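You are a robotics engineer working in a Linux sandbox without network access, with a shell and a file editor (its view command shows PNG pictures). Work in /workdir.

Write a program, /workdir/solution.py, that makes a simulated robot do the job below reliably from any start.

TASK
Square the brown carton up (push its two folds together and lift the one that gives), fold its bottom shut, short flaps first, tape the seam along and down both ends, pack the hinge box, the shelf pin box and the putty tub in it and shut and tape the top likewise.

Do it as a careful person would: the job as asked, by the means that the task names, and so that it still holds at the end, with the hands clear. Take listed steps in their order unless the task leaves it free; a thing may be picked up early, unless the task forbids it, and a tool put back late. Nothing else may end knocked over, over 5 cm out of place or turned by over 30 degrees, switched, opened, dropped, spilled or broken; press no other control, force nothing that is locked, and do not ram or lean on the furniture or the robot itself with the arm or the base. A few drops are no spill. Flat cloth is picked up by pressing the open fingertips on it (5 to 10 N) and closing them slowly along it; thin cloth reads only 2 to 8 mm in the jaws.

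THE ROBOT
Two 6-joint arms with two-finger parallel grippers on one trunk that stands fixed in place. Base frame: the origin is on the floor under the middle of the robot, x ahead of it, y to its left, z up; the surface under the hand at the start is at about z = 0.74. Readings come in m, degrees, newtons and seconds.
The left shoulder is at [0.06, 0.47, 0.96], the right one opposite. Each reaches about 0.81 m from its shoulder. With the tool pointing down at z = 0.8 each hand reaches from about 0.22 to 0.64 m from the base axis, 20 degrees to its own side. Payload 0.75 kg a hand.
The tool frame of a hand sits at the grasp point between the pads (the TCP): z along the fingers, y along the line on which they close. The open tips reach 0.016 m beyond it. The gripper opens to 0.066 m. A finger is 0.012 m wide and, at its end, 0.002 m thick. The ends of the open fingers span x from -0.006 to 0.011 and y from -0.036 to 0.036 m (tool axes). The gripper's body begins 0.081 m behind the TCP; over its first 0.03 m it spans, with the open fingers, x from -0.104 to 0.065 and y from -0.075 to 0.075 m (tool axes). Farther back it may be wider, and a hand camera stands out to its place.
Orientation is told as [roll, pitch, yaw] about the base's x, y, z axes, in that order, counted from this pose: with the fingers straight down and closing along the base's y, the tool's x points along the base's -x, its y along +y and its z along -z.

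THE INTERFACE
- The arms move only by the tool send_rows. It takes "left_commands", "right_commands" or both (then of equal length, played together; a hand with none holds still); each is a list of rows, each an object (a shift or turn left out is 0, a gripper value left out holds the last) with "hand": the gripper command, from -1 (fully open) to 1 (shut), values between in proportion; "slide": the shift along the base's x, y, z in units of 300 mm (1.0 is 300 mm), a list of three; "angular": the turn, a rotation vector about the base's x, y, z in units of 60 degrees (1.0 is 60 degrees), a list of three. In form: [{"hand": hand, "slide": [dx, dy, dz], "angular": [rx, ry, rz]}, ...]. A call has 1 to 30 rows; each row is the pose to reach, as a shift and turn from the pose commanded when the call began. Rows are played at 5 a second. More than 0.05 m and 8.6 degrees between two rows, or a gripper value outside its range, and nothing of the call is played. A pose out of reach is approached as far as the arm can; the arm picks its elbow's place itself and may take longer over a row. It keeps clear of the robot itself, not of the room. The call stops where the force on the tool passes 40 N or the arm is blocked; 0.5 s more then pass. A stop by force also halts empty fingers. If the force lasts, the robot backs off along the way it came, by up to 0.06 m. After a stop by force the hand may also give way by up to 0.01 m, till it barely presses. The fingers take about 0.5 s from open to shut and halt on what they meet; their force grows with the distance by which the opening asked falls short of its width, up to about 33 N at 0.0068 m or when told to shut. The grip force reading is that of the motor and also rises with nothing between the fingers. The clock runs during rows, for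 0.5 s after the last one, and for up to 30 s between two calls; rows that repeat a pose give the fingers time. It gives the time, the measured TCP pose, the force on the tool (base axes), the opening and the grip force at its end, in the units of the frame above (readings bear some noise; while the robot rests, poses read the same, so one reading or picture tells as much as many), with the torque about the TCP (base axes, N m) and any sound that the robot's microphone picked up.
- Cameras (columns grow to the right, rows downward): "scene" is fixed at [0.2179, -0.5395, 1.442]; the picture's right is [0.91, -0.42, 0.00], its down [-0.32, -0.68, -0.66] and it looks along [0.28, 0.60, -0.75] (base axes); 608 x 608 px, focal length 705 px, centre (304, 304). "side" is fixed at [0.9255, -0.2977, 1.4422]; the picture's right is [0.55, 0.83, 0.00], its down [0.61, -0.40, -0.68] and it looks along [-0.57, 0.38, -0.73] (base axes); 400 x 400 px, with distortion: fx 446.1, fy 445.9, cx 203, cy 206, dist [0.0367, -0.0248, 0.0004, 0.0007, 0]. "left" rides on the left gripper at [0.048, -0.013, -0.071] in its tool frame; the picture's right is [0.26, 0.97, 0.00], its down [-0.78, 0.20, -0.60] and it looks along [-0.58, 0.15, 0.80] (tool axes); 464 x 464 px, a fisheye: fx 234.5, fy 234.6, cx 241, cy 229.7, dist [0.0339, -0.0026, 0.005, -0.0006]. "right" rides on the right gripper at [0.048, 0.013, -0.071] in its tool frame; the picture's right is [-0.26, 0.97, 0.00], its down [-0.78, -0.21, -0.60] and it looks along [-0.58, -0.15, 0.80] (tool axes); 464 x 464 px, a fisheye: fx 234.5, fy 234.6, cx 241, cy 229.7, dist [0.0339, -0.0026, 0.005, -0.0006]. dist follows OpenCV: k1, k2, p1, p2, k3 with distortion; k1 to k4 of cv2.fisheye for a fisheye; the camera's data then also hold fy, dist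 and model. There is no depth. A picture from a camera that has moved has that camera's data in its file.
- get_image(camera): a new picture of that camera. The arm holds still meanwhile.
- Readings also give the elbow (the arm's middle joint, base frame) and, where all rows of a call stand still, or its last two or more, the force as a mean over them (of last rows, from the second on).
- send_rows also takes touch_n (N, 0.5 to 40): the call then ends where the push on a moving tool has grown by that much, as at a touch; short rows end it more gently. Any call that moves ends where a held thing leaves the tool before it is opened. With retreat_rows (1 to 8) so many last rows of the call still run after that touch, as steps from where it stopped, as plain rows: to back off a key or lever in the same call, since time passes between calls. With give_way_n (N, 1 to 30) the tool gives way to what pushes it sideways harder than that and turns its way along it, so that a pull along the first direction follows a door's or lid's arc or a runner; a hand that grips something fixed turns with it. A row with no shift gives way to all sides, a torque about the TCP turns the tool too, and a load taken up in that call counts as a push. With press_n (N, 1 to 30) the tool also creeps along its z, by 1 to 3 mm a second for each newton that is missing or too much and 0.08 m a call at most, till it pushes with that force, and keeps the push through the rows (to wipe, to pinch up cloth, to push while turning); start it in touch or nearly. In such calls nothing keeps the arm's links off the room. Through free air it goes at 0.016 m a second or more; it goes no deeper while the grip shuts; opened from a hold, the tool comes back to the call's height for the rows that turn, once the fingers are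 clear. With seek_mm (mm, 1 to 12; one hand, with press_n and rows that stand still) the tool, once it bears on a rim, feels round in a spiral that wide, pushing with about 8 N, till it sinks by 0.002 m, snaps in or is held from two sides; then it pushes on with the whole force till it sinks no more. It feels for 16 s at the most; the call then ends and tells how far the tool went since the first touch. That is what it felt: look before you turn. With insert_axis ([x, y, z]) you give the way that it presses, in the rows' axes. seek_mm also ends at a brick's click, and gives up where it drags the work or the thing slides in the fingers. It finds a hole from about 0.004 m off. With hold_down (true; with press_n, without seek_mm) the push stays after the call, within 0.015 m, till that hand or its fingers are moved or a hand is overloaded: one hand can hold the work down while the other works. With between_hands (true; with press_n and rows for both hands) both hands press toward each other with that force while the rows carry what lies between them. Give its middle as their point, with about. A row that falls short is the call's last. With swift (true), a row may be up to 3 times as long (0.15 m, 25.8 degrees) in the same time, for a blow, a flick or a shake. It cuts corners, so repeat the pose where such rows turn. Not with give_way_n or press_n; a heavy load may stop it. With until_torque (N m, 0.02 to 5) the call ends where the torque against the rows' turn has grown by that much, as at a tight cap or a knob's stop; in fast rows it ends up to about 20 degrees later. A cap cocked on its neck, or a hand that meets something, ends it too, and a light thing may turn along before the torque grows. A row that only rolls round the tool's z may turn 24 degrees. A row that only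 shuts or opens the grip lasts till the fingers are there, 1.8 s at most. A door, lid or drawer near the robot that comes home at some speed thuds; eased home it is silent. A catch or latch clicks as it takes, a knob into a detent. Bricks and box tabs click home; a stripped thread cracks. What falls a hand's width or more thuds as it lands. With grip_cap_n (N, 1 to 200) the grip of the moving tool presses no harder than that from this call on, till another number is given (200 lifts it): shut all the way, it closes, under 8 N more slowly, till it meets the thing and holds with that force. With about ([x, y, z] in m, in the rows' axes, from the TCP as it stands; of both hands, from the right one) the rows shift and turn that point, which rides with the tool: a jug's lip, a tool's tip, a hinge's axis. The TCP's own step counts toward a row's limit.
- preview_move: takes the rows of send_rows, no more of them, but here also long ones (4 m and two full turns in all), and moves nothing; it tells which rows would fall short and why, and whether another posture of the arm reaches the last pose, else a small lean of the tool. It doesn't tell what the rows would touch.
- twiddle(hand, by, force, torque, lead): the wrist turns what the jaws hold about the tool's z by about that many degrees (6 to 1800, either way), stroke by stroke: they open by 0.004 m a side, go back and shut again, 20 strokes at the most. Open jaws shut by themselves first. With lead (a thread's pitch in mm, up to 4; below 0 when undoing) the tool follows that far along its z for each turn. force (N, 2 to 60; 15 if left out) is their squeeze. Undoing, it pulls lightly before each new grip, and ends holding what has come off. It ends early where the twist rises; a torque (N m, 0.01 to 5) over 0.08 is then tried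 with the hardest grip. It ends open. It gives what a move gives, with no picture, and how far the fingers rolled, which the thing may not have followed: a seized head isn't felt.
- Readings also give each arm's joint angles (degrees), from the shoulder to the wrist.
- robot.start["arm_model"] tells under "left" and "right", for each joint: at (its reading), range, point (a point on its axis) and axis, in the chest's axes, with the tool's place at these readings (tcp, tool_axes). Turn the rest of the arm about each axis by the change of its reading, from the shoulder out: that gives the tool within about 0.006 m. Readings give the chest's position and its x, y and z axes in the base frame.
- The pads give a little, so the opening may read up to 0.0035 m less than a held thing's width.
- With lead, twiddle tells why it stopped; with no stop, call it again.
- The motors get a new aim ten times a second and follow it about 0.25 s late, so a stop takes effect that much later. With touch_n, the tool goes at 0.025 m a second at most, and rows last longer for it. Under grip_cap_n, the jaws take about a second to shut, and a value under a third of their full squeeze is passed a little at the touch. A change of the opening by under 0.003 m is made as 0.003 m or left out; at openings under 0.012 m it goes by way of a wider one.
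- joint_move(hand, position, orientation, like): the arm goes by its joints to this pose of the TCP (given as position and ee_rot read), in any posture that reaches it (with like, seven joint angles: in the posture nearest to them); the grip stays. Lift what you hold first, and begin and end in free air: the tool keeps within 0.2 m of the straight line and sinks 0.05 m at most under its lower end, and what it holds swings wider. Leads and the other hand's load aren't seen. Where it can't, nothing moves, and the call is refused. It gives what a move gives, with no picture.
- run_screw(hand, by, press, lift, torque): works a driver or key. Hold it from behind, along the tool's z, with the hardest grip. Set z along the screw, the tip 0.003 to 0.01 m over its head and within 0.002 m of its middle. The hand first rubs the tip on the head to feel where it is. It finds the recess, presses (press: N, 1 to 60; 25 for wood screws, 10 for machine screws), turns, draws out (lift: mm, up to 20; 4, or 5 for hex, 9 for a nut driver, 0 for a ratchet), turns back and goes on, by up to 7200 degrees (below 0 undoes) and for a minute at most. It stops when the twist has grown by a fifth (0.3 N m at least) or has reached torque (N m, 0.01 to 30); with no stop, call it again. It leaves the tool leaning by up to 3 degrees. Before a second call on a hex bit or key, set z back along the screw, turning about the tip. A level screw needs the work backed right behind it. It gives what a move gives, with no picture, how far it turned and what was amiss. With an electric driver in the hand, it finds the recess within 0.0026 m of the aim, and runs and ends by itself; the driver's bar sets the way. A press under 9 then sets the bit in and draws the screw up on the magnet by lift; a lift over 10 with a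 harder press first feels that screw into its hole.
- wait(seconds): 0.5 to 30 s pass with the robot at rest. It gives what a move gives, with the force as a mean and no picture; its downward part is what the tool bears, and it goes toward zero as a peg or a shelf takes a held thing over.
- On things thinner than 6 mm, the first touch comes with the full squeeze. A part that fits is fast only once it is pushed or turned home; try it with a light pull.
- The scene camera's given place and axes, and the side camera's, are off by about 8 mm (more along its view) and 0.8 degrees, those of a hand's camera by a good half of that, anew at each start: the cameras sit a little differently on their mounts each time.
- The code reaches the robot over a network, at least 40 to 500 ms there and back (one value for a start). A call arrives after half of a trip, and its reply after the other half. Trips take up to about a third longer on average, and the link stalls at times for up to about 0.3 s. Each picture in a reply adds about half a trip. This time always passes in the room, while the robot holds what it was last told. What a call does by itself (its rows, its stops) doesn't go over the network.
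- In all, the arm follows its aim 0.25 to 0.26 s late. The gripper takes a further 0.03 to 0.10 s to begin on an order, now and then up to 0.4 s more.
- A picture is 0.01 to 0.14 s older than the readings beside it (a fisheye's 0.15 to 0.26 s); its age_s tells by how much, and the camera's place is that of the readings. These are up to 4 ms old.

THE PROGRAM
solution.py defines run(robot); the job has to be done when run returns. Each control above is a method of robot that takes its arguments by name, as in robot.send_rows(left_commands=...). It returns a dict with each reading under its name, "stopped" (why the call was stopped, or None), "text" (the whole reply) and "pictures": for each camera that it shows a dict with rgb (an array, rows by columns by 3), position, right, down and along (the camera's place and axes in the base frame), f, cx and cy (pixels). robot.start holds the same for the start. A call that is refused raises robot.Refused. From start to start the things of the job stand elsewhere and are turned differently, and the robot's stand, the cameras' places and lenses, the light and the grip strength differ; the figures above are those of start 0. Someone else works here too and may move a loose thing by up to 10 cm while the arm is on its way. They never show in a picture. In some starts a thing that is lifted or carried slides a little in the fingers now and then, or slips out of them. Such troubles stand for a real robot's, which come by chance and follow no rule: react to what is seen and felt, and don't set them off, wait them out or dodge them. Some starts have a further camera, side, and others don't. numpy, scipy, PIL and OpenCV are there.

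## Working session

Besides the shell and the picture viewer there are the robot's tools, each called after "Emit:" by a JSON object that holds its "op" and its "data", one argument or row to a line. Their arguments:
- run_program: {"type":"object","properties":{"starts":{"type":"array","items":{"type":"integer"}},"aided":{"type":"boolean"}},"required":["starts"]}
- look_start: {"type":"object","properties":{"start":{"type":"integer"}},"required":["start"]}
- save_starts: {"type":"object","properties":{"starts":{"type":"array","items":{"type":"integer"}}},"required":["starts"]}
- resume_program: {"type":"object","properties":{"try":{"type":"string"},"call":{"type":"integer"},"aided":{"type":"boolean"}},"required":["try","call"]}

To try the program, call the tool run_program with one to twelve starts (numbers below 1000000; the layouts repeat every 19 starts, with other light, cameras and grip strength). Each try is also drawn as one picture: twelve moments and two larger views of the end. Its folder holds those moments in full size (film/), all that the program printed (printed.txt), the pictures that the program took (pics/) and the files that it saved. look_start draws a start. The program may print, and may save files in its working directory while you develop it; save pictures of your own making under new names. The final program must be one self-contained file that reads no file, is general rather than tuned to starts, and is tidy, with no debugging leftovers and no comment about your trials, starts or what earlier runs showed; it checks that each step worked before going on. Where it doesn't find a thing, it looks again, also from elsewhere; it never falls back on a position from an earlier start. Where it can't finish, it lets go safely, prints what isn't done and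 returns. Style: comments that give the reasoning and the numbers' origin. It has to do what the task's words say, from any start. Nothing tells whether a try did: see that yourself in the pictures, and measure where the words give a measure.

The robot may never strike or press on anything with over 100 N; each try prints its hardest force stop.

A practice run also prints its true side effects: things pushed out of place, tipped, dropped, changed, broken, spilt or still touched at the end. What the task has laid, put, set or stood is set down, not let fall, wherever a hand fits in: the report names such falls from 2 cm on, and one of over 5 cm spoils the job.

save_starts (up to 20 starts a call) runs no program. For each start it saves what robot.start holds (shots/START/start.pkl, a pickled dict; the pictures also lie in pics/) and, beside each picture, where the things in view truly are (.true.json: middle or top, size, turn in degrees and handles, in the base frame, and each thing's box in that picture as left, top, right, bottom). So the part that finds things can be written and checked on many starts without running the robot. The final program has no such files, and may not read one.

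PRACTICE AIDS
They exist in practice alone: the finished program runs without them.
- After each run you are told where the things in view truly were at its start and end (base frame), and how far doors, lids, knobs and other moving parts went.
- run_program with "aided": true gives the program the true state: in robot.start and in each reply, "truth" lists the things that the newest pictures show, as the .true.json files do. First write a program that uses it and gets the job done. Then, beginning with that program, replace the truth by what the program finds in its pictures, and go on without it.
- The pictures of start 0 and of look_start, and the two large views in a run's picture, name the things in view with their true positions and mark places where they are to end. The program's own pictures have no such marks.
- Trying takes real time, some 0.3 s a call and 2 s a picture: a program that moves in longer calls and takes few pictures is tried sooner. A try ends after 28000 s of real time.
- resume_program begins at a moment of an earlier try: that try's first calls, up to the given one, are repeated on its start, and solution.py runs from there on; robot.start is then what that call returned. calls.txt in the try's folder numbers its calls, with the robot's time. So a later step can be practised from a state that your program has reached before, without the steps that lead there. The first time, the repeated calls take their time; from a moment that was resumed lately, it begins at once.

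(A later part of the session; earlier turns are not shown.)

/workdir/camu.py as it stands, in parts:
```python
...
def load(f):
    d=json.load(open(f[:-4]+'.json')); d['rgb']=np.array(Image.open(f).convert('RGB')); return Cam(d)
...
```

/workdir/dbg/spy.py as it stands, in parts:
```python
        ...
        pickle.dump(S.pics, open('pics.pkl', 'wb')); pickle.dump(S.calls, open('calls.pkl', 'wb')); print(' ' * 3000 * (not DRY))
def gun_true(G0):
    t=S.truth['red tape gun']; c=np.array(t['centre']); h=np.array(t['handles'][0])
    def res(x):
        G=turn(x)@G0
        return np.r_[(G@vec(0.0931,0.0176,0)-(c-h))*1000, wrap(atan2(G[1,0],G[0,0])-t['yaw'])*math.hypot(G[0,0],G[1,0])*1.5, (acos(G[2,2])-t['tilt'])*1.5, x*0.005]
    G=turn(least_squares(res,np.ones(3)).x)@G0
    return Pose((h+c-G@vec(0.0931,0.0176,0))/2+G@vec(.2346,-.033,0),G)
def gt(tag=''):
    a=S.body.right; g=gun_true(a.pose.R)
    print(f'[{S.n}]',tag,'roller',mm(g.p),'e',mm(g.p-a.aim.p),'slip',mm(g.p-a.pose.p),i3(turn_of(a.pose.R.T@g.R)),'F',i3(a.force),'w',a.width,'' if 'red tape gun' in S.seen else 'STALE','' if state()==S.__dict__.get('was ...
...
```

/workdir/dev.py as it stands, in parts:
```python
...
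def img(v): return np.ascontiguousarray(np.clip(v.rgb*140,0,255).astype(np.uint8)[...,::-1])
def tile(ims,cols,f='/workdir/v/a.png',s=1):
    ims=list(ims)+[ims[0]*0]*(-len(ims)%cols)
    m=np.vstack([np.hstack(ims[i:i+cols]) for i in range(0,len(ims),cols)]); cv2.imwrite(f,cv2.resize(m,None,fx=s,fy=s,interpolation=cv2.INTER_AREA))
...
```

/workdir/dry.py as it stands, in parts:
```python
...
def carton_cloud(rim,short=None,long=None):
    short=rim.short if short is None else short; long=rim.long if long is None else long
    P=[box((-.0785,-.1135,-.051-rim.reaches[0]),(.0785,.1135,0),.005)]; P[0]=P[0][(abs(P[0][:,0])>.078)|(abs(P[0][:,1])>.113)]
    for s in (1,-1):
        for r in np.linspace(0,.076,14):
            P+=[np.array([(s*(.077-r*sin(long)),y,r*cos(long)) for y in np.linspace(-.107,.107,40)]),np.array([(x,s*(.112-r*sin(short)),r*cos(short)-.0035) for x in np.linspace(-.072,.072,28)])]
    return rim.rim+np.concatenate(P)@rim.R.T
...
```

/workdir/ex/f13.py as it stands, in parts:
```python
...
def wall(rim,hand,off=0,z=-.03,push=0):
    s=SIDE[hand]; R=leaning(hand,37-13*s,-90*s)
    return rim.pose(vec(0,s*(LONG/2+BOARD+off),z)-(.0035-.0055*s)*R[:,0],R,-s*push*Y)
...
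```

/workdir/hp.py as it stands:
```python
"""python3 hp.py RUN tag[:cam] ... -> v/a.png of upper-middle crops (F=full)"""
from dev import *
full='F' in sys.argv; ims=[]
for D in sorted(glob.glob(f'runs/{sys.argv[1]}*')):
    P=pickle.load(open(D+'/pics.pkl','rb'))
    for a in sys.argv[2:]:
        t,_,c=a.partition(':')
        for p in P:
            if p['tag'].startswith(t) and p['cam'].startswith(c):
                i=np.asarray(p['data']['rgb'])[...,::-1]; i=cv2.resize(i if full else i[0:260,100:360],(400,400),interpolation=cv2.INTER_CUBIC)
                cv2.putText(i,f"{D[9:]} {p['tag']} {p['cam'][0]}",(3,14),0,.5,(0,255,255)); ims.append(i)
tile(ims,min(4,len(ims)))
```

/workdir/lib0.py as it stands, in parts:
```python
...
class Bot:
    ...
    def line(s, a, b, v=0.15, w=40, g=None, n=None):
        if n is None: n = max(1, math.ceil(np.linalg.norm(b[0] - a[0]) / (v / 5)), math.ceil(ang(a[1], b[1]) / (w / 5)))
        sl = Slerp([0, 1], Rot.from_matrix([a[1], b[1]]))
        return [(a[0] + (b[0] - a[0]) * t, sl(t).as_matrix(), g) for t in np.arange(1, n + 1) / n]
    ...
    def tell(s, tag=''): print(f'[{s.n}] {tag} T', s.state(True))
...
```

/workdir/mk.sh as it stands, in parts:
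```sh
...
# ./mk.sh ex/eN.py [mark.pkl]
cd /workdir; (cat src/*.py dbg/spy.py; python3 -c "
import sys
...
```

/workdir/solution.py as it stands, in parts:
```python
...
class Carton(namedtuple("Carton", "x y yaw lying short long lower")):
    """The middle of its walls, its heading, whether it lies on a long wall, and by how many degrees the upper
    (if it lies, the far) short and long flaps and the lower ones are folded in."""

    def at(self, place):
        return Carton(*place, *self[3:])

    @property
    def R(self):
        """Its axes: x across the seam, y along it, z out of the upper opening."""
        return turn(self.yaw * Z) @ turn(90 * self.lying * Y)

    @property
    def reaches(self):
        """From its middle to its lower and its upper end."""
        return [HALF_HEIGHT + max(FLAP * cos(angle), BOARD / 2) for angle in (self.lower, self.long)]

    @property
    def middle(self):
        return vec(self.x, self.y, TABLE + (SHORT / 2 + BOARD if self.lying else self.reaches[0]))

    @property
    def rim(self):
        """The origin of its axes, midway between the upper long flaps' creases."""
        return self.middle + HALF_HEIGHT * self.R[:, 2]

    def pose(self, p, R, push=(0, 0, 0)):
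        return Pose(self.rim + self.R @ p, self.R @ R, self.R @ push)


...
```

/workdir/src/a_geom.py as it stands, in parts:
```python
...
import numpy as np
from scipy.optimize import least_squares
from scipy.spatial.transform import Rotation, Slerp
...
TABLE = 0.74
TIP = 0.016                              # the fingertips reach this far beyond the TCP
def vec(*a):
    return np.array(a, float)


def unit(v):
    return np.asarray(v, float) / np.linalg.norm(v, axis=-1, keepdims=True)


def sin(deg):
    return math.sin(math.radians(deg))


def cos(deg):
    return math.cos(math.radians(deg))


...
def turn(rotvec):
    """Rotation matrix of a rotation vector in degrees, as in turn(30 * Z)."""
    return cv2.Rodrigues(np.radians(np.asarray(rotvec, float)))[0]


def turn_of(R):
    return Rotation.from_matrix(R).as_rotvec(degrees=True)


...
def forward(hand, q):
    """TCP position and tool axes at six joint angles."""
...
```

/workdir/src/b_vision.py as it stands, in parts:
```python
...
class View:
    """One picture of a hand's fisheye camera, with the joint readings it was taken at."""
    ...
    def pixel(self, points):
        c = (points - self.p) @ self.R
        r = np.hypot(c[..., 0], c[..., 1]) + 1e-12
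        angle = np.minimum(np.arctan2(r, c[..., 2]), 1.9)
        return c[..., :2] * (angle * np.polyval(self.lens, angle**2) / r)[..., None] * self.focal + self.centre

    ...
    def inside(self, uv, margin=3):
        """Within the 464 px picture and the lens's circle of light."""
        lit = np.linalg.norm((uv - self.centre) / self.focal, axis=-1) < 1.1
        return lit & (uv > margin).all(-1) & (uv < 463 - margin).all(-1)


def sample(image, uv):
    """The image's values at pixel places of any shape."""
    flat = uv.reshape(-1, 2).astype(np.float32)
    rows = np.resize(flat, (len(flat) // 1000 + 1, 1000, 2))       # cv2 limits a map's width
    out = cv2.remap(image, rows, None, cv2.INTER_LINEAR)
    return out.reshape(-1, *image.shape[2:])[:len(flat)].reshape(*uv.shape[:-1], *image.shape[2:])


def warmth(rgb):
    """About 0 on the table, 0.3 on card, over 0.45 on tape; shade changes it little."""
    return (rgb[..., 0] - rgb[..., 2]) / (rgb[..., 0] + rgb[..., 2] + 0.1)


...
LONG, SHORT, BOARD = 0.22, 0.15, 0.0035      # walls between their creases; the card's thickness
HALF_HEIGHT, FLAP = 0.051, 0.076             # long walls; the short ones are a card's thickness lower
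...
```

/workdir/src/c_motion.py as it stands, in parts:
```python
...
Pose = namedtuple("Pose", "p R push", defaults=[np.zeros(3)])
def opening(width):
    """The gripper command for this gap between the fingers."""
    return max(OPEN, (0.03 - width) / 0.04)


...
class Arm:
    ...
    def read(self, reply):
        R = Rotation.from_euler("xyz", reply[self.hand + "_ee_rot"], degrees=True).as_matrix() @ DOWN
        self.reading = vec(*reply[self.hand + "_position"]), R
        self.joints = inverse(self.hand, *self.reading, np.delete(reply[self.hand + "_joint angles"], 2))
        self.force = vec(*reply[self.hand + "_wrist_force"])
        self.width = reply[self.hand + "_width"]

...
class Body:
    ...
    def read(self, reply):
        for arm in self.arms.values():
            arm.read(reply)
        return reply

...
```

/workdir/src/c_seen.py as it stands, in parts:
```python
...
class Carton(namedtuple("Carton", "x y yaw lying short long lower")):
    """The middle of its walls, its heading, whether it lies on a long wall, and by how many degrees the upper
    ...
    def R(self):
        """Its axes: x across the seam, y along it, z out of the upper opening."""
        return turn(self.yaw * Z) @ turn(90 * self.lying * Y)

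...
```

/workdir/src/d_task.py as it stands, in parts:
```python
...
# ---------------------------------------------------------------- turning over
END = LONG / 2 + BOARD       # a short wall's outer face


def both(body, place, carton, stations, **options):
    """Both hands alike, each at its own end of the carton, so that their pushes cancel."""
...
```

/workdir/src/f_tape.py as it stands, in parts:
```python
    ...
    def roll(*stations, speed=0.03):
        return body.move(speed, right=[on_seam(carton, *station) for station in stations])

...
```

View /workdir/v/a.png

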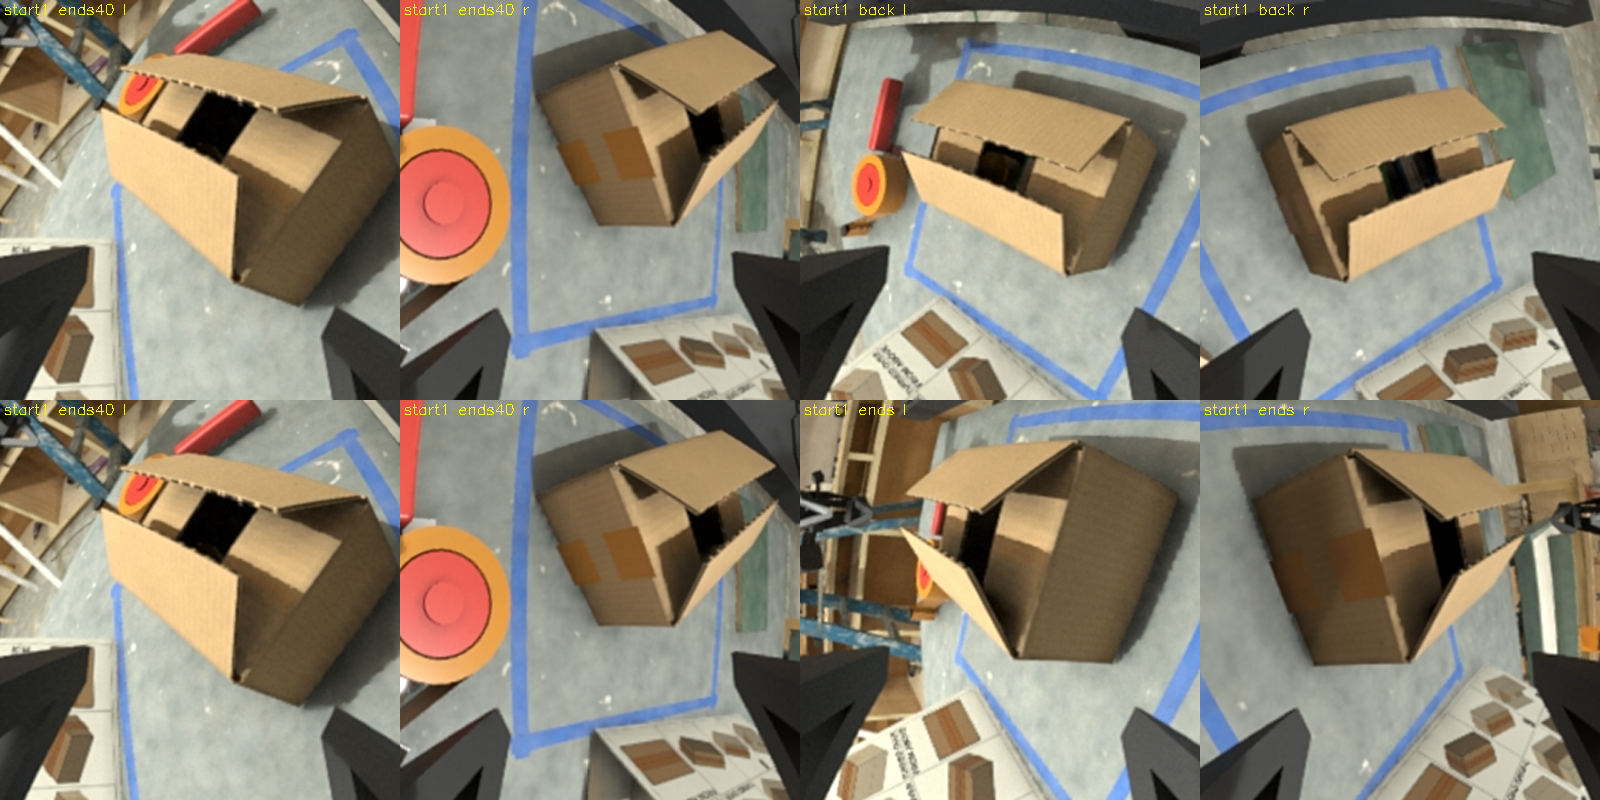

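```bash
cd /workdir; python3 - <<'E'
from dev import *
def rect(p,c,s):
    v=View(p['cam'],p['data'],p['joints'],p['error'])
    g=np.stack(np.meshgrid(np.arange(-.09,.09,.0005),[s*END],np.arange(.01,-.115,-.0005),indexing='ij'),-1)[:,0].transpose(1,0,2)
    rgb=sample(v.rgb,v.pixel(c.rim+g@c.R.T)); rgb=rgb/np.median(rgb[...,0])*.6
    i=np.ascontiguousarray(np.clip(rgb*255,0,255).astype(np.uint8)[...,::-1])
    for z in range(0,101,10): cv2.line(i,(0,20+2*z),(14,20+2*z),(255,255,255))
    w=np.clip(warmth(rgb*3)*400,0,255).astype(np.uint8)
    return np.vstack([i,cv2.cvtColor(w,cv2.COLOR_GRAY2BGR)])
A=pickle.load(open('runs/052_start1/pics.pkl','rb')); B=pickle.load(open('runs/048_start1/pics.pkl','rb'))
c40=Carton(.388,-.032,40,False,90,90,90)
tile([rect(A[1],c40,-1),rect(A[5],Carton(*A[5]['carton']),-1),rect(B[17],Carton(*B[17]['carton']),1),rect(B[18],Carton(*B[18]['carton']),-1)],4)
E
```

```text
(no output)
```

View /workdir/v/a.png

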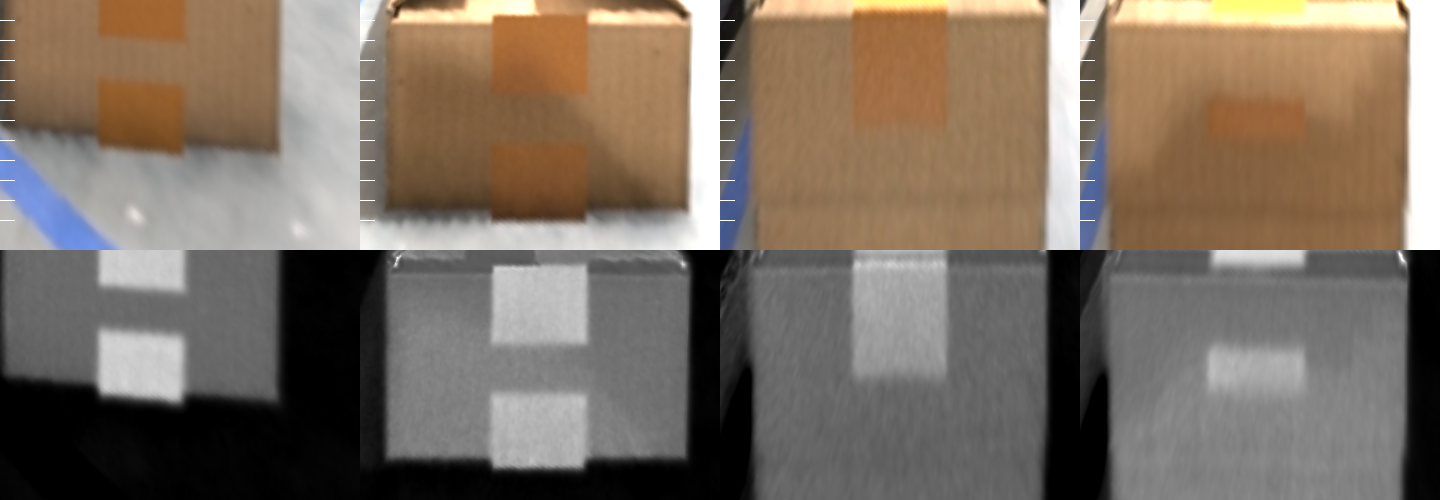

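```bash
cd /workdir; python3 hp.py 051 gun pregun stood shown astride gheld goods prehinge preshelf F
```

```text
(no output)
```

View /workdir/v/a.png

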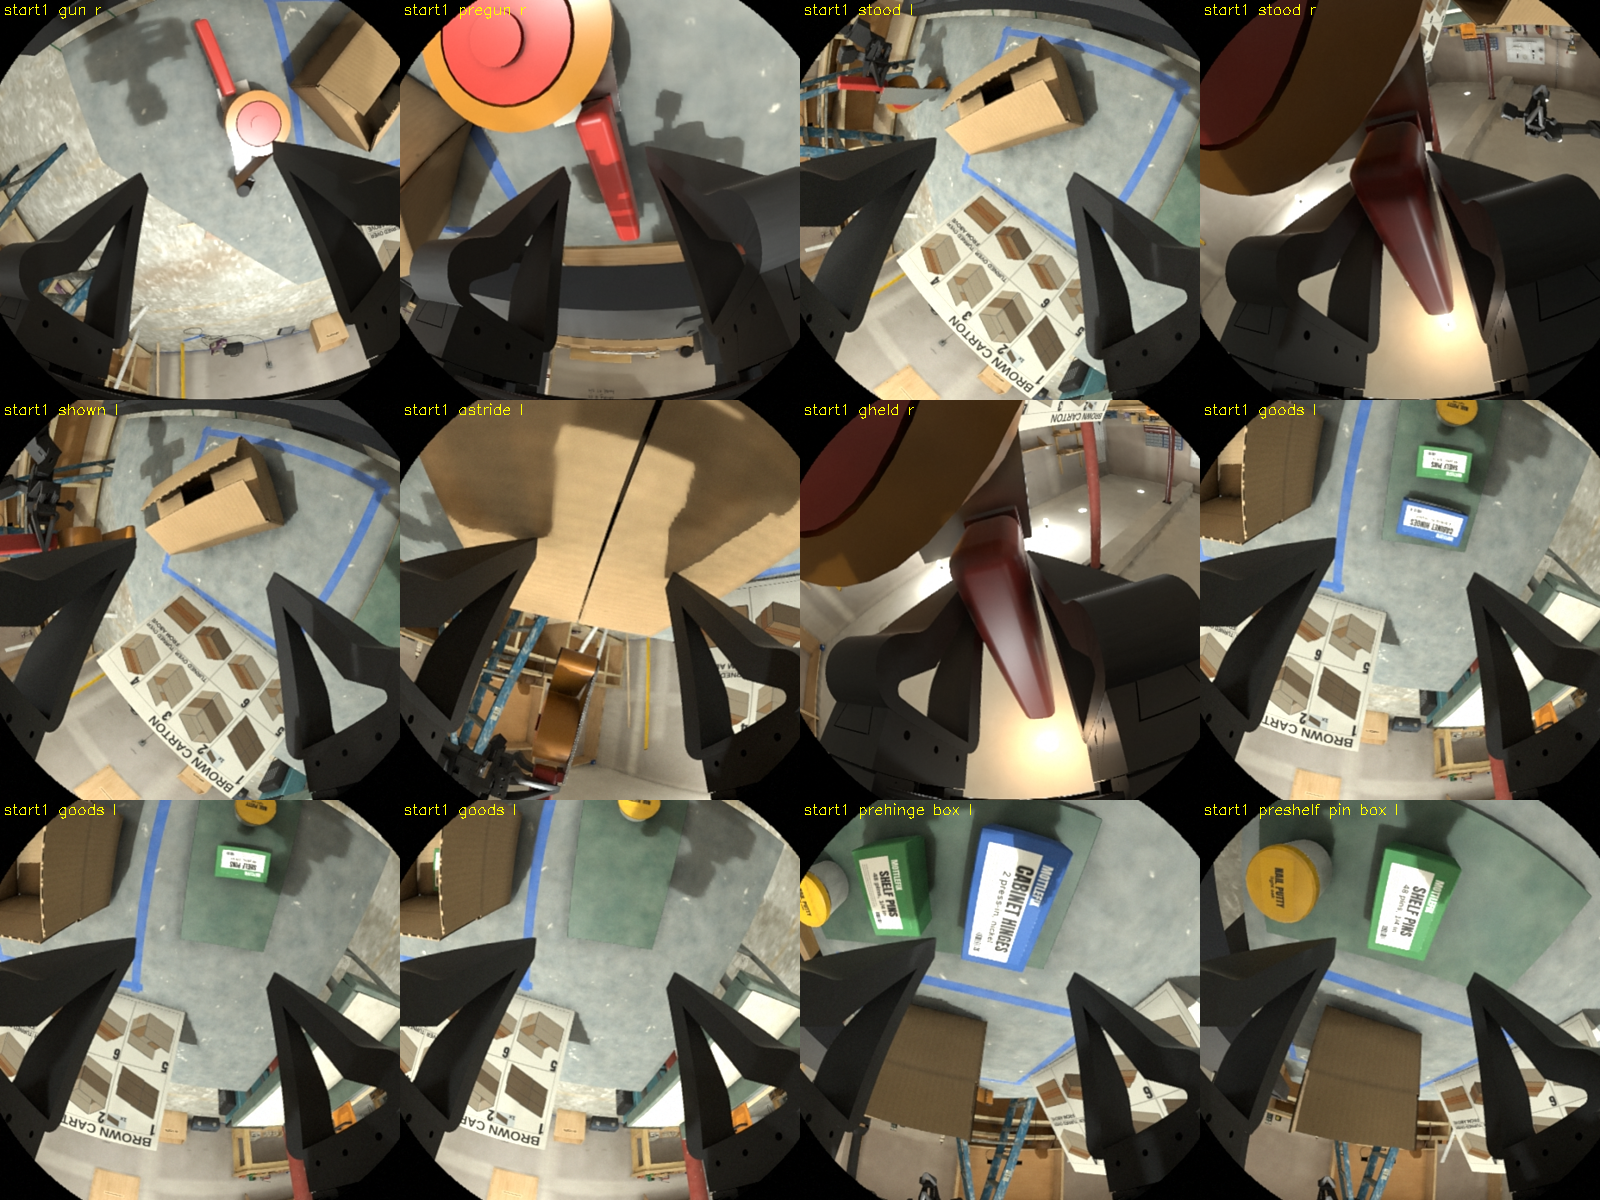

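```bash
cd /workdir && cat > src/c_seen.py <<'E'
# ---------------------------------------------------------------- fitting shapes to pictures
def quad(a, b, c, d):
    """A face as 24 points, since its edges are curved in a fisheye."""
    return np.concatenate([np.linspace(p, q, 6, endpoint=False) for p, q in ((a, b), (b, c), (c, d), (d, a))])


def block(low, high):
    ring = np.array([(0, 0, 0), (0, 1, 0), (0, 1, 1), (0, 0, 1)])
    return [quad(*(low + np.roll(ring + side * X, k, 1) * np.subtract(high, low))) for k in range(3) for side in (0, 1)]


def disc(centre, radius):
    return np.array([centre + radius * vec(cos(a), sin(a), 0) for a in range(0, 360, 15)])


class Sight:
    """Pictures in which each pixel speaks for a thing's colour (1), against it (-1) or is too dark to tell."""

    def __init__(self, views, colour):
        self.views, self.votes = views, []
        for view in views:
            rgb = cv2.blur(view.rgb, (3, 3))
            vote = np.clip(colour(rgb), -1, 1)
            self.votes.append(np.float32(vote * np.clip(rgb.max(2) / np.where(vote > 0, 0.1, 0.3) - 0.7, 0, 1)))

    def masks(self, faces):
        for view in self.views:
            mask = np.zeros(view.rgb.shape[:2], np.uint8)
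            for polygon in np.int32(view.pixel(faces) * 16):
                cv2.fillPoly(mask, [polygon], 1, shift=4)
            yield mask

    def score(self, faces):
        return sum(cv2.mean(vote, mask)[0] * cv2.countNonZero(mask) for vote, mask in zip(self.votes, self.masks(faces)))

    def contrast(self, faces):
        """1 if the colour lies just within the whole outline and nowhere just outside it; 0 by chance."""
        inner, outer, ring = [], [], np.ones((7, 7), np.uint8)
        for vote, mask in zip(self.votes, self.masks(faces)):
            inner += list(vote[mask > cv2.erode(mask, ring)])
            outer += list(vote[mask < cv2.dilate(mask, ring)])
        return sum(s * np.sum(band) / (np.abs(band).sum() + 20) for s, band in ((0.5, inner), (-0.5, outer)))

    def fit(self, faces_at, guesses, steps):
        """From the best of the guesses, climb to the values whose faces cover the most of the colour."""
        x = np.array(max(guesses, key=lambda guess: self.score(faces_at(guess))), float)
        for scale in (1, -0.4, 0.15):
            simplex = x + scale * np.vstack([0 * x, np.diag(steps)])
            x = minimize(lambda x: -self.score(faces_at(x)), x, method="Nelder-Mead",
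                         options={"initial_simplex": simplex, "maxfev": 6 * len(x)**2}).x
        return x

    def spots(self, z, size, count=4):
        """Places at this height above the table round which the colour is densest."""
        step = 0.005
        grid = np.stack(np.meshgrid(np.arange(0.17, 0.66, step), np.arange(-0.62, 0.62, step), [z]), -1)[:, :, 0]
        votes = sum(view.inside(view.pixel(grid)) * sample(vote, view.pixel(grid)).clip(0)
                    for view, vote in zip(self.views, self.votes))
        dense, found = cv2.GaussianBlur(votes, (0, 0), size / step / 3), []
        for _ in range(count):
            found.append(grid[np.unravel_index(dense.argmax(), dense.shape)])
            dense[np.linalg.norm(grid - found[-1], axis=2) < size / 2] = -1
        return found


# ---------------------------------------------------------------- the carton
END = LONG / 2 + BOARD       # a short wall's outer face


class Carton(namedtuple("Carton", "x y yaw lying short long lower wall", defaults=[90])):
    """The middle of its walls, its heading, whether it lies on a long wall, and by how many degrees the upper
    (if it lies, the far) short and long flaps and the lower ones are folded in."""

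    def at(self, place):
        return Carton(*place, *self[3:])

    @property
    def R(self):
        """Its axes: x across the seam, y along it, z out of the upper opening."""
        return turn(self.yaw * Z) @ turn(90 * self.lying * Y)

    @property
    def middle(self):
        height = SHORT / 2 + BOARD if self.lying else HALF_HEIGHT + max(FLAP * cos(self.lower), BOARD / 2)
        return vec(self.x, self.y, TABLE + height)

    @property
    def rim(self):
        """The origin of its axes, midway between the upper long flaps' creases."""
        return self.middle + HALF_HEIGHT * self.R[:, 2]

    def pose(self, p, R, push=(0, 0, 0)):
        return Pose(self.rim + self.R @ p, self.R @ R, self.R @ push)

    def faces(self, flaps=None):
        """Walls and flaps; flaps gives the four upper ones each its own angle."""
        across = vec(-SHORT * sin(self.wall) - 2 * BOARD, SHORT * cos(self.wall), 0)
        a, b = vec(SHORT / 2 + BOARD, -END, 0), vec(SHORT / 2 + BOARD, END, 0)
        ring, corners = (a, b, b + across, a + across, a), []
        for p, q, angle in zip(ring, ring[1:], flaps or 2 * (self.long, self.short)):
            inward = unit(vec(p[1] - q[1], q[0] - p[0], 0))
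            profile = (FLAP * (sin(self.lower) * inward - cos(self.lower) * Z) - HALF_HEIGHT * Z, -HALF_HEIGHT * Z,
                       HALF_HEIGHT * Z, FLAP * (sin(angle) * inward + cos(angle) * Z) + HALF_HEIGHT * Z)
            corners += [(p + low, q + low, q + high, p + high) for low, high in zip(profile, profile[1:])]
        return self.middle + quad(*np.swapaxes(corners, 0, 1)).swapaxes(0, 1) @ self.R.T


def card(rgb):
    return (warmth(rgb) - 0.12) / 0.07


def fit_carton(views, guesses):
    """The carton in whichever of the guessed states fits the pictures best, and how well."""
    sight, fits = Sight(views, card), []
    for guess in guesses:
        places = [(guess.x + x, guess.y + y, guess.yaw + yaw)
                  for x in (0, -0.06, 0.06) for y in (0, -0.06, 0.06) for yaw in (0, -20, 20)]
        fits.append(guess.at(sight.fit(lambda x: guess.at(x).faces(), places, (0.02, 0.02, 8))))
    best = max(fits, key=lambda fit: sight.score(fit.faces()))
    flaps = 2 * [best.long, best.short]
    if best.lying and not best.long:
        *place, wall = sight.fit(lambda x: best.at(x[:3])._replace(wall=x[3]).faces(),
                                 [(*best[:3], best.wall)], (0.01, 0.01, 3, 10))
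        best = best.at(place)._replace(wall=wall)
    elif not best.lying:
        for i in (0, 2, 1, 3):
            # A flap that is hidden keeps its guess: 20 px have to speak for each 5 degrees of change.
            flaps[i] = max(range(0, 91, 5), key=lambda angle: sight.score(best.faces(flaps[:i] + [angle] + flaps[i + 1:]))
                           - 4 * abs(angle - flaps[i]))
        place = sight.fit(lambda x: best.at(x).faces(flaps), [best[:3]], (0.005, 0.005, 2))
        best = best.at(place)._replace(long=min(flaps[::2]), short=min(flaps[1::2]))
    return best, sight.contrast(best.faces(flaps))


# ---------------------------------------------------------------- the tape gun
ROLLER = vec(0.2346, -0.033, 0)


E
sed -i 's/^from scipy.optimize import least_squares/from scipy.optimize import least_squares, minimize/' src/a_geom.py
python3 - <<'E'
s=open('/workdir/src/d_task.py').read()
s=s.replace("END = LONG / 2 + BOARD       # a short wall's outer face\n\n\n","")
open('/workdir/src/d_task.py','w').write(s)
s=open('/workdir/dry.py').read()
s=s.replace("-.051-rim.reaches[0]","TABLE-rim.rim[2] if not rim.lying else -.178")
open('/workdir/dry.py','w').write(s)
E
cat >> dev.py <<'E'
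def V(p): return View(p['cam'],p['data'],p['joints'],p['error'])
def over(v,faces,vote=None,crop=True):
    m=next(Sight.masks(type('s',(),{'views':[v]}),faces)); i=img(v) if vote is None else cv2.cvtColor(np.uint8(127+127*vote),cv2.COLOR_GRAY2BGR)
    i[m>cv2.erode(m,np.ones((3,3)))]=(255,0,255) if vote is not None else (0,255,0)
    return cv2.resize(i[0:260,100:360] if crop else i,(400,400),interpolation=cv2.INTER_AREA if not crop else cv2.INTER_LINEAR)
def pics(*runs): return [(D[5:],p) for r in runs for D in sorted(glob.glob(f'/workdir/runs/{r}*'.replace('/workdir/',''))) for p in pickle.load(open(D+'/pics.pkl','rb'))]
E
cat > t11.py <<'E'
from dev import *
P=[(d,p) for d,p in pics('045','046','048','051','052') if 'carton' in p and p['tag']!='ends']; rng=np.random.default_rng(0); ims=[]
for (d,a),(_,b) in zip(P[::2],P[1::2]):
    c=Carton(*a['carton']); vs=[V(a),V(b)]; t=time.time()
    f,q=fit_carton(vs,[c.at(c[:3]+rng.uniform(-1,1,3)*(.05,.05,20))])
    print(d,a['tag'],(np.subtract(f[:3],c[:3])*(1000,1000,1)).round(1),f.short,f.long,round(f.wall),round(q,2),round(time.time()-t,1))
    if q<.7: ims+=[over(v,f.faces()) for v in vs]
if ims: tile(ims[:12],4)
E
python3 t11.py
```

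```text
045_start1 lying [-4.4 -0.8 -1. ] 0 0 90 0.55 0.3
045_start1 up [-1.6 -3.   0. ] 0 0 90 0.5 0.3
045_start1 short [-1.7 -3.7 -0.1] 50 0 90 0.5 0.3
045_start1 caught [-1.9 -3.3 -0.2] 90 25 90 0.55 0.3
045_start1 roof [-2.7  1.8 -0.6] 90 50 90 0.65 0.3
045_start2 lying [0.5 6.8 1. ] 0 0 90 0.64 0.3
045_start2 up [ -3.3  -5.5 -34.9] 45 15 90 0.11 0.3
045_start2 short [14.6  0.2  0.8] 50 0 90 0.29 0.3
045_start2 caught [27.6  0.8  1.3] 50 0 90 0.33 0.3
045_start3 lying [-0.4  1.4 -1.4] 0 0 92 0.61 0.3
045_start3 up [-0.5 -0.3 -0.5] 5 0 90 0.51 0.3
045_start3 short [-18.5  14.  -42.8] 40 10 90 0.19 0.3
045_start3 caught [ 1.2  0.2 -0.2] 85 25 90 0.49 0.3
045_start3 roof [ 0.   1.1 -0.6] 90 50 90 0.64 0.3
046_start2 lying [1.3 9.8 1.2] 0 0 92 0.67 0.3
046_start2 up [ 4.5  5.1 -0. ] 5 0 90 0.52 0.3
048_start1 taped [-4.   0.6 -0.9] 90 85 90 0.65 0.3
048_start1 back [-2.2  2.5 -0.2] 90 80 90 0.61 0.3
048_start1 lying2 [-3.3  3.5  0.7] 0 0 94 0.66 0.3
048_start1 upright [-2.3 -3.4 -0.1] 0 0 90 0.46 0.3
051_start1 packed [-3.  -4.4  0.4] 0 0 90 0.57 0.3
051_start1 packed [-4.   0.5  0.6] 0 0 90 0.5 0.3
051_start1 packed [-2.7 -1.1  0.3] 0 0 90 0.53 0.3
051_start1 short [-2.2  2.4 -0.1] 55 0 90 0.69 0.3
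051_start1 caught [-2.3  3.3 -0.2] 90 25 90 0.72 0.3
051_start1 roof [-2.3  1.1  0.3] 90 50 90 0.74 0.3
051_start1 swivel [-3.3 -0.9 -1.5] 85 50 90 0.62 0.3
051_start1 taped [-3.6 -1.1 -0.5] 90 85 90 0.68 0.3
052_start1 back [-2.8  2.  -0.5] 90 50 90 0.76 0.3
```

```bash
cd /workdir; python3 - <<'E'
from dev import *
P=[(d,p) for d,p in pics('045') if 'carton' in p]; ims=[]
for d,p in P:
    if (d[-1],p['tag']) in (('1','up'),('2','lying'),('3','short')):
        v=V(p); c=Carton(*p['carton']); ims+=[over(v,c.faces()),over(v,c.faces(),Sight([v],card).votes[0])]
tile(ims,4)
E
```

```text
(no output)
```

View /workdir/v/a.png

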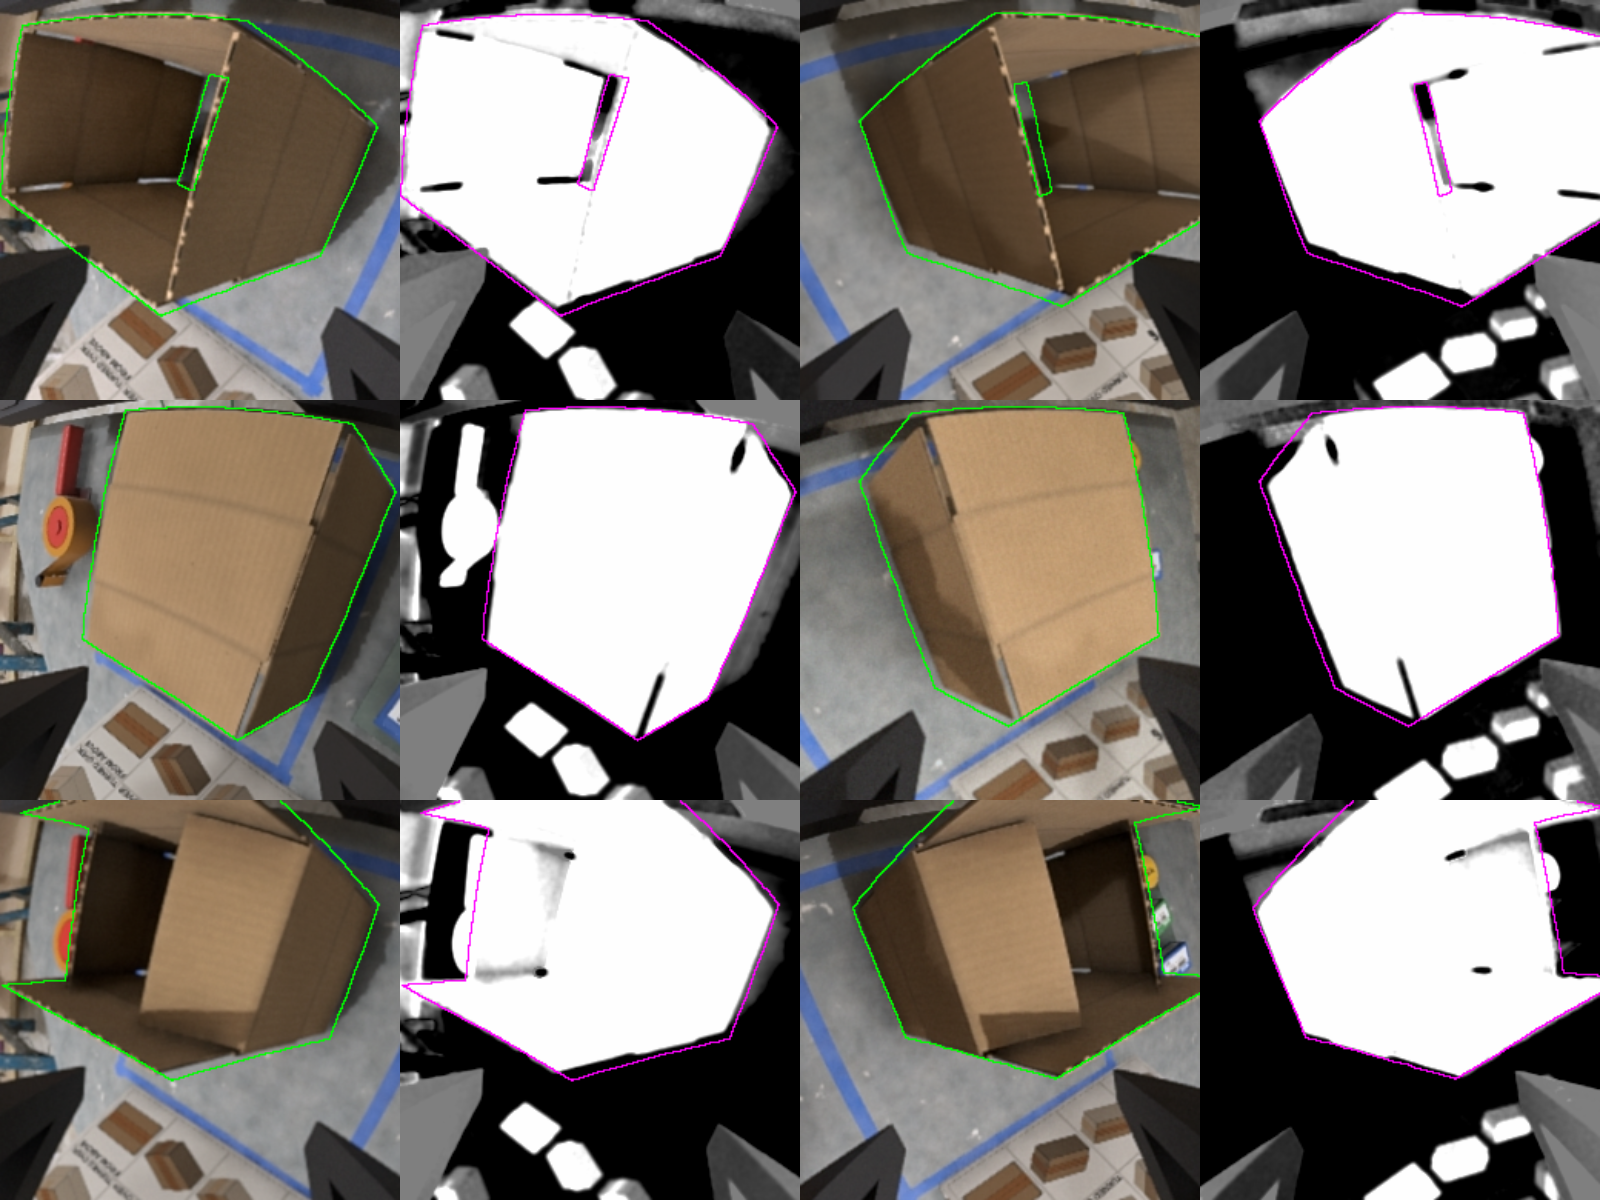

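```bash
cd /workdir && python3 - <<'E'
s=open('src/c_seen.py').read()
a=s.index('            inward = unit(vec(p[1]'); z=s.index('        return self.middle + quad(')
s=s[:a]+'''            along = unit(q - p)
            inward, half = vec(-along[1], along[0], 0), (HALF_HEIGHT - BOARD * (np.linalg.norm(q - p) < LONG)) * Z
            # The corners are notched by the card's thickness, and each flap is 6 mm narrower than its wall.
            p, q = p + 0.002 * along + 0.0005 * inward, q - 0.002 * along + 0.0005 * inward
            corners.append((p - half, q - half, q + half, p + half))
            p, q = p + 0.004 * along, q - 0.004 * along
            for s, fold in (1, angle), (-1, self.lower):
                edge = s * half + FLAP * (sin(fold) * inward + s * cos(fold) * Z)
                corners.append((p + s * half, q + s * half, q + edge, p + edge))
'''+s[z:]
a=s.index('    for guess in guesses:\n        places'); z=s.index('    best = max(fits')
s=s[:a]+'''    for guess in guesses:
        for yaw in guess.yaw + vec(0, -25, 25):
            places = [(guess.x + x, guess.y + y, yaw) for x in (0, -0.06, 0.06) for y in (0, -0.06, 0.06)]
            fits.append(guess.at(sight.fit(lambda x: guess.at(x).faces(), places, (0.02, 0.02, 8))))
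'''+s[z:]
open('src/c_seen.py','w').write(s)
E
sed -i 's/q<.7/q<.6/' t11.py; python3 t11.py
```

```text
045_start1 lying [-4.3 -1.2 -0.4] 0 0 90 0.66 0.5
045_start1 up [-2.2  0.9 -0.2] 0 0 90 0.6 0.5
045_start1 short [-1.4 -0.3 -0.6] 45 0 90 0.68 0.5
045_start1 caught [-2.7  0.3 -0.2] 45 25 90 0.66 0.5
045_start1 roof [-2.1  1.1 -0.7] 85 50 90 0.73 0.5
045_start2 lying [0.5 6.4 1. ] 0 0 91 0.69 0.5
045_start2 up [15.4  1.3  1.2] 45 0 90 0.3 0.5
045_start2 short [15.4 -0.2  0.5] 45 0 90 0.32 0.5
045_start2 caught [27.1  0.   1.7] 45 10 90 0.27 0.5
045_start3 lying [-0.8 -0.3 -1. ] 0 0 92 0.64 0.5
045_start3 up [ 0.9 -1.2 -0.6] 5 0 90 0.62 0.5
045_start3 short [ 0.9 -1.4 -0.6] 45 0 90 0.68 0.5
045_start3 caught [ 1.7  0.9 -0.4] 45 25 90 0.63 0.5
045_start3 roof [ 0.4 -0.1 -0.2] 85 50 90 0.74 0.5
046_start2 lying [0.9 6.8 1.6] 0 0 91 0.67 0.5
046_start2 up [ 4.5  5.  -0.1] 5 0 90 0.67 0.5
048_start1 taped [-3.2  0.3 -0.4] 90 80 90 0.76 0.5
048_start1 back [-2.6  0.5 -0.4] 90 75 90 0.7 0.5
048_start1 lying2 [-3.3  2.   0.6] 0 0 92 0.78 0.5
048_start1 upright [-2.4 -0.8  0.2] 0 0 90 0.65 0.5
051_start1 packed [-3.2 -0.9  0.2] 0 0 90 0.68 0.5
051_start1 packed [-4.  -2.3  0.6] 0 0 90 0.65 0.5
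051_start1 packed [-2.4 -1.5  0.6] 0 0 90 0.66 0.5
051_start1 short [-2.8  0.8  0.4] 55 0 90 0.82 0.5
051_start1 caught [-2.8  1.5 -0.4] 85 25 90 0.81 0.5
051_start1 roof [-2.5  1.8  0.7] 85 50 90 0.85 0.5
051_start1 swivel [-3.2 -0.4 -1.4] 85 50 90 0.71 0.5
051_start1 taped [-4.8 -0.7 -0.3] 90 80 90 0.76 0.5
052_start1 back [-3.   0.4 -0.4] 90 50 90 0.79 0.5
```

```bash
cd /workdir && python3 - <<'E'
s=open('src/c_seen.py').read().rstrip()+'''
GUN_RED = np.array(block(vec(-0.06, -0.0105, -0.014), vec(0.062, 0.0105, 0.014))
                   + [disc(vec(0.129, 0.027, 0.026), 0.038)]) - ROLLER
GUN_LIES = TABLE + 0.029


def red(rgb):
    r, g, b = np.moveaxis(rgb, 2, 0)
    return (np.minimum(r - g, r - 2 * g + b) / (r + 0.1) - 0.13) / 0.08


def gun_faces(gun):
    return gun.p + GUN_RED @ gun.R.T


def lying_gun(x, y, yaw):
    """The gun's pose from the place of its roll."""
    return Pose(vec(x, y, GUN_LIES) + turn(yaw * Z) @ (ROLLER - vec(0.129, 0.027, 0)), turn(yaw * Z))


def fit_lying_gun(views):
    sight = Sight(views, red)
    guesses = [(x, y, yaw) for x, y, _ in sight.spots(GUN_LIES + 0.026, 0.07) for yaw in range(-180, 180, 8)]
    gun = lying_gun(*sight.fit(lambda x: gun_faces(lying_gun(*x)), guesses, (0.01, 0.01, 5)))
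    return gun, sight.contrast(gun_faces(gun))


def fit_held_gun(view, gun, tips):
    def slipped(x):
        R = turn(gun.R @ x[:3])
        return Pose(tips + R @ (gun.p - tips) + gun.R @ x[3:], R @ gun.R)

    sight = Sight([view], red)
    guesses = [(0, pivot, twist, 0, 0, 0) for pivot in (0, -6, 6, -12, 12) for twist in (0, -6, 6)]
    gun = slipped(sight.fit(lambda x: gun_faces(slipped(x)), guesses, (2, 3, 3, 0.004, 0.002, 0.003)))
    return gun, sight.contrast(gun_faces(gun))


'''
open('src/c_seen.py','w').write(s)
s=open('dbg/spy.py').read()
a=s.index('def gun_true'); z=s.index('def gt(')
open('dev.py','a').write(s[a:z].replace("def gun_true(G0):","def gun_true(G0,truth):").replace("S.truth","truth"))
E
cat > t12.py <<'E'
from dev import *
ims=[]
for d,p in pics('048','051'):
    if p['cam']!='right': continue
    if p['tag'] in ('gun','pregun'):
        v=V(p); t=gun_true(np.eye(3),p['truth']); g,q=fit_lying_gun([v])
    elif p['tag'][0]=='g' or p['tag']=='stood':
        v=V(p); a=p['poses']['right']; t=gun_true(a.R,p['truth']); pp,R=forward('right',p['joints']+p['error'][:6]); g,q=fit_held_gun(v,a,pp+TIP*R[:,2])
    else: continue
    print(d,p['tag'],(t.R.T@(g.p-t.p)*1000).round(),turn_of(t.R.T@g.R).round(1),round(q,2))
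    if d[:3]=='051' and p['tag'] in ('gun','pregun','gheld','gend'): ims+=[over(v,gun_faces(t),crop=False),over(v,gun_faces(g),Sight([v],red).votes[0],crop=False)]
tile(ims,4)
E
python3 t12.py
```

```text
048_start1 gun [ 0.  1. -0.] [ 0.  0. -0.] 0.84
048_start1 pregun [-0. -0. -0.] [0. 0. 0.] 0.79
048_start1 stood [-3. -7. 12.] [-1.4 -5.3 -3. ] 0.6
048_start1 gheld [-2.  4. -5.] [ 2.3 -0.3  0.3] 0.64
048_start1 gpress [-2. -1.  3.] [ 1.  -3.5 -1.3] 0.52
048_start1 gcorner [-2. -4.  6.] [-1.  -3.1 -1.2] 0.65
048_start1 gin [-3. -4.  6.] [ 1.2 -3.1 -1.3] 0.67
048_start1 gedge [-1.  5. -3.] [ 1.6 -0.5  0.6] 0.63
048_start1 ground [-3. -0.  1.] [-0.1  0.3 -0.5] 0.46
048_start1 gend [-3. -2.  7.] [-2.5 -1.  -1.2] 0.38
048_start1 gcut [-2.  3.  5.] [-1.9 -0.9  0.6] 0.47
048_start1 gup [-2.  3.  6.] [-2.4 -1.3  0.3] 0.51
051_start1 gun [1. 3. 0.] [-0.  -0.   0.5] 0.8
051_start1 pregun [-1. -1.  0.] [-0.  -0.  -0.2] 0.78
051_start1 stood [-3. -6. 10.] [-0.6 -4.7 -2.7] 0.59
051_start1 gheld [-1.  4. -9.] [4.3 0.2 0.5] 0.66
051_start1 gpress [-2. -1.  8.] [-1.9 -3.9 -1. ] 0.6
051_start1 gcorner [-2. -1. -0.] [-0.1 -1.1 -0.8] 0.67
051_start1 gin [-1.  3. -5.] [-0.7  0.2  0.6] 0.62
051_start1 gedge [-2.  2.  6.] [-0.9 -3.5 -0.6] 0.55
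051_start1 ground [-21.  22.  71.] [ -0.2 -14.8   6.6] 0.09
051_start1 gend [-15.  22.  95.] [  4.4 -24.4   6.3] 0.05
051_start1 gcut [-24.  57.  57.] [ 2.5 -6.7 25.6] 0.07
051_start1 gup [-2.  5.  1.] [-2.9  0.4  1. ] 0.45
```

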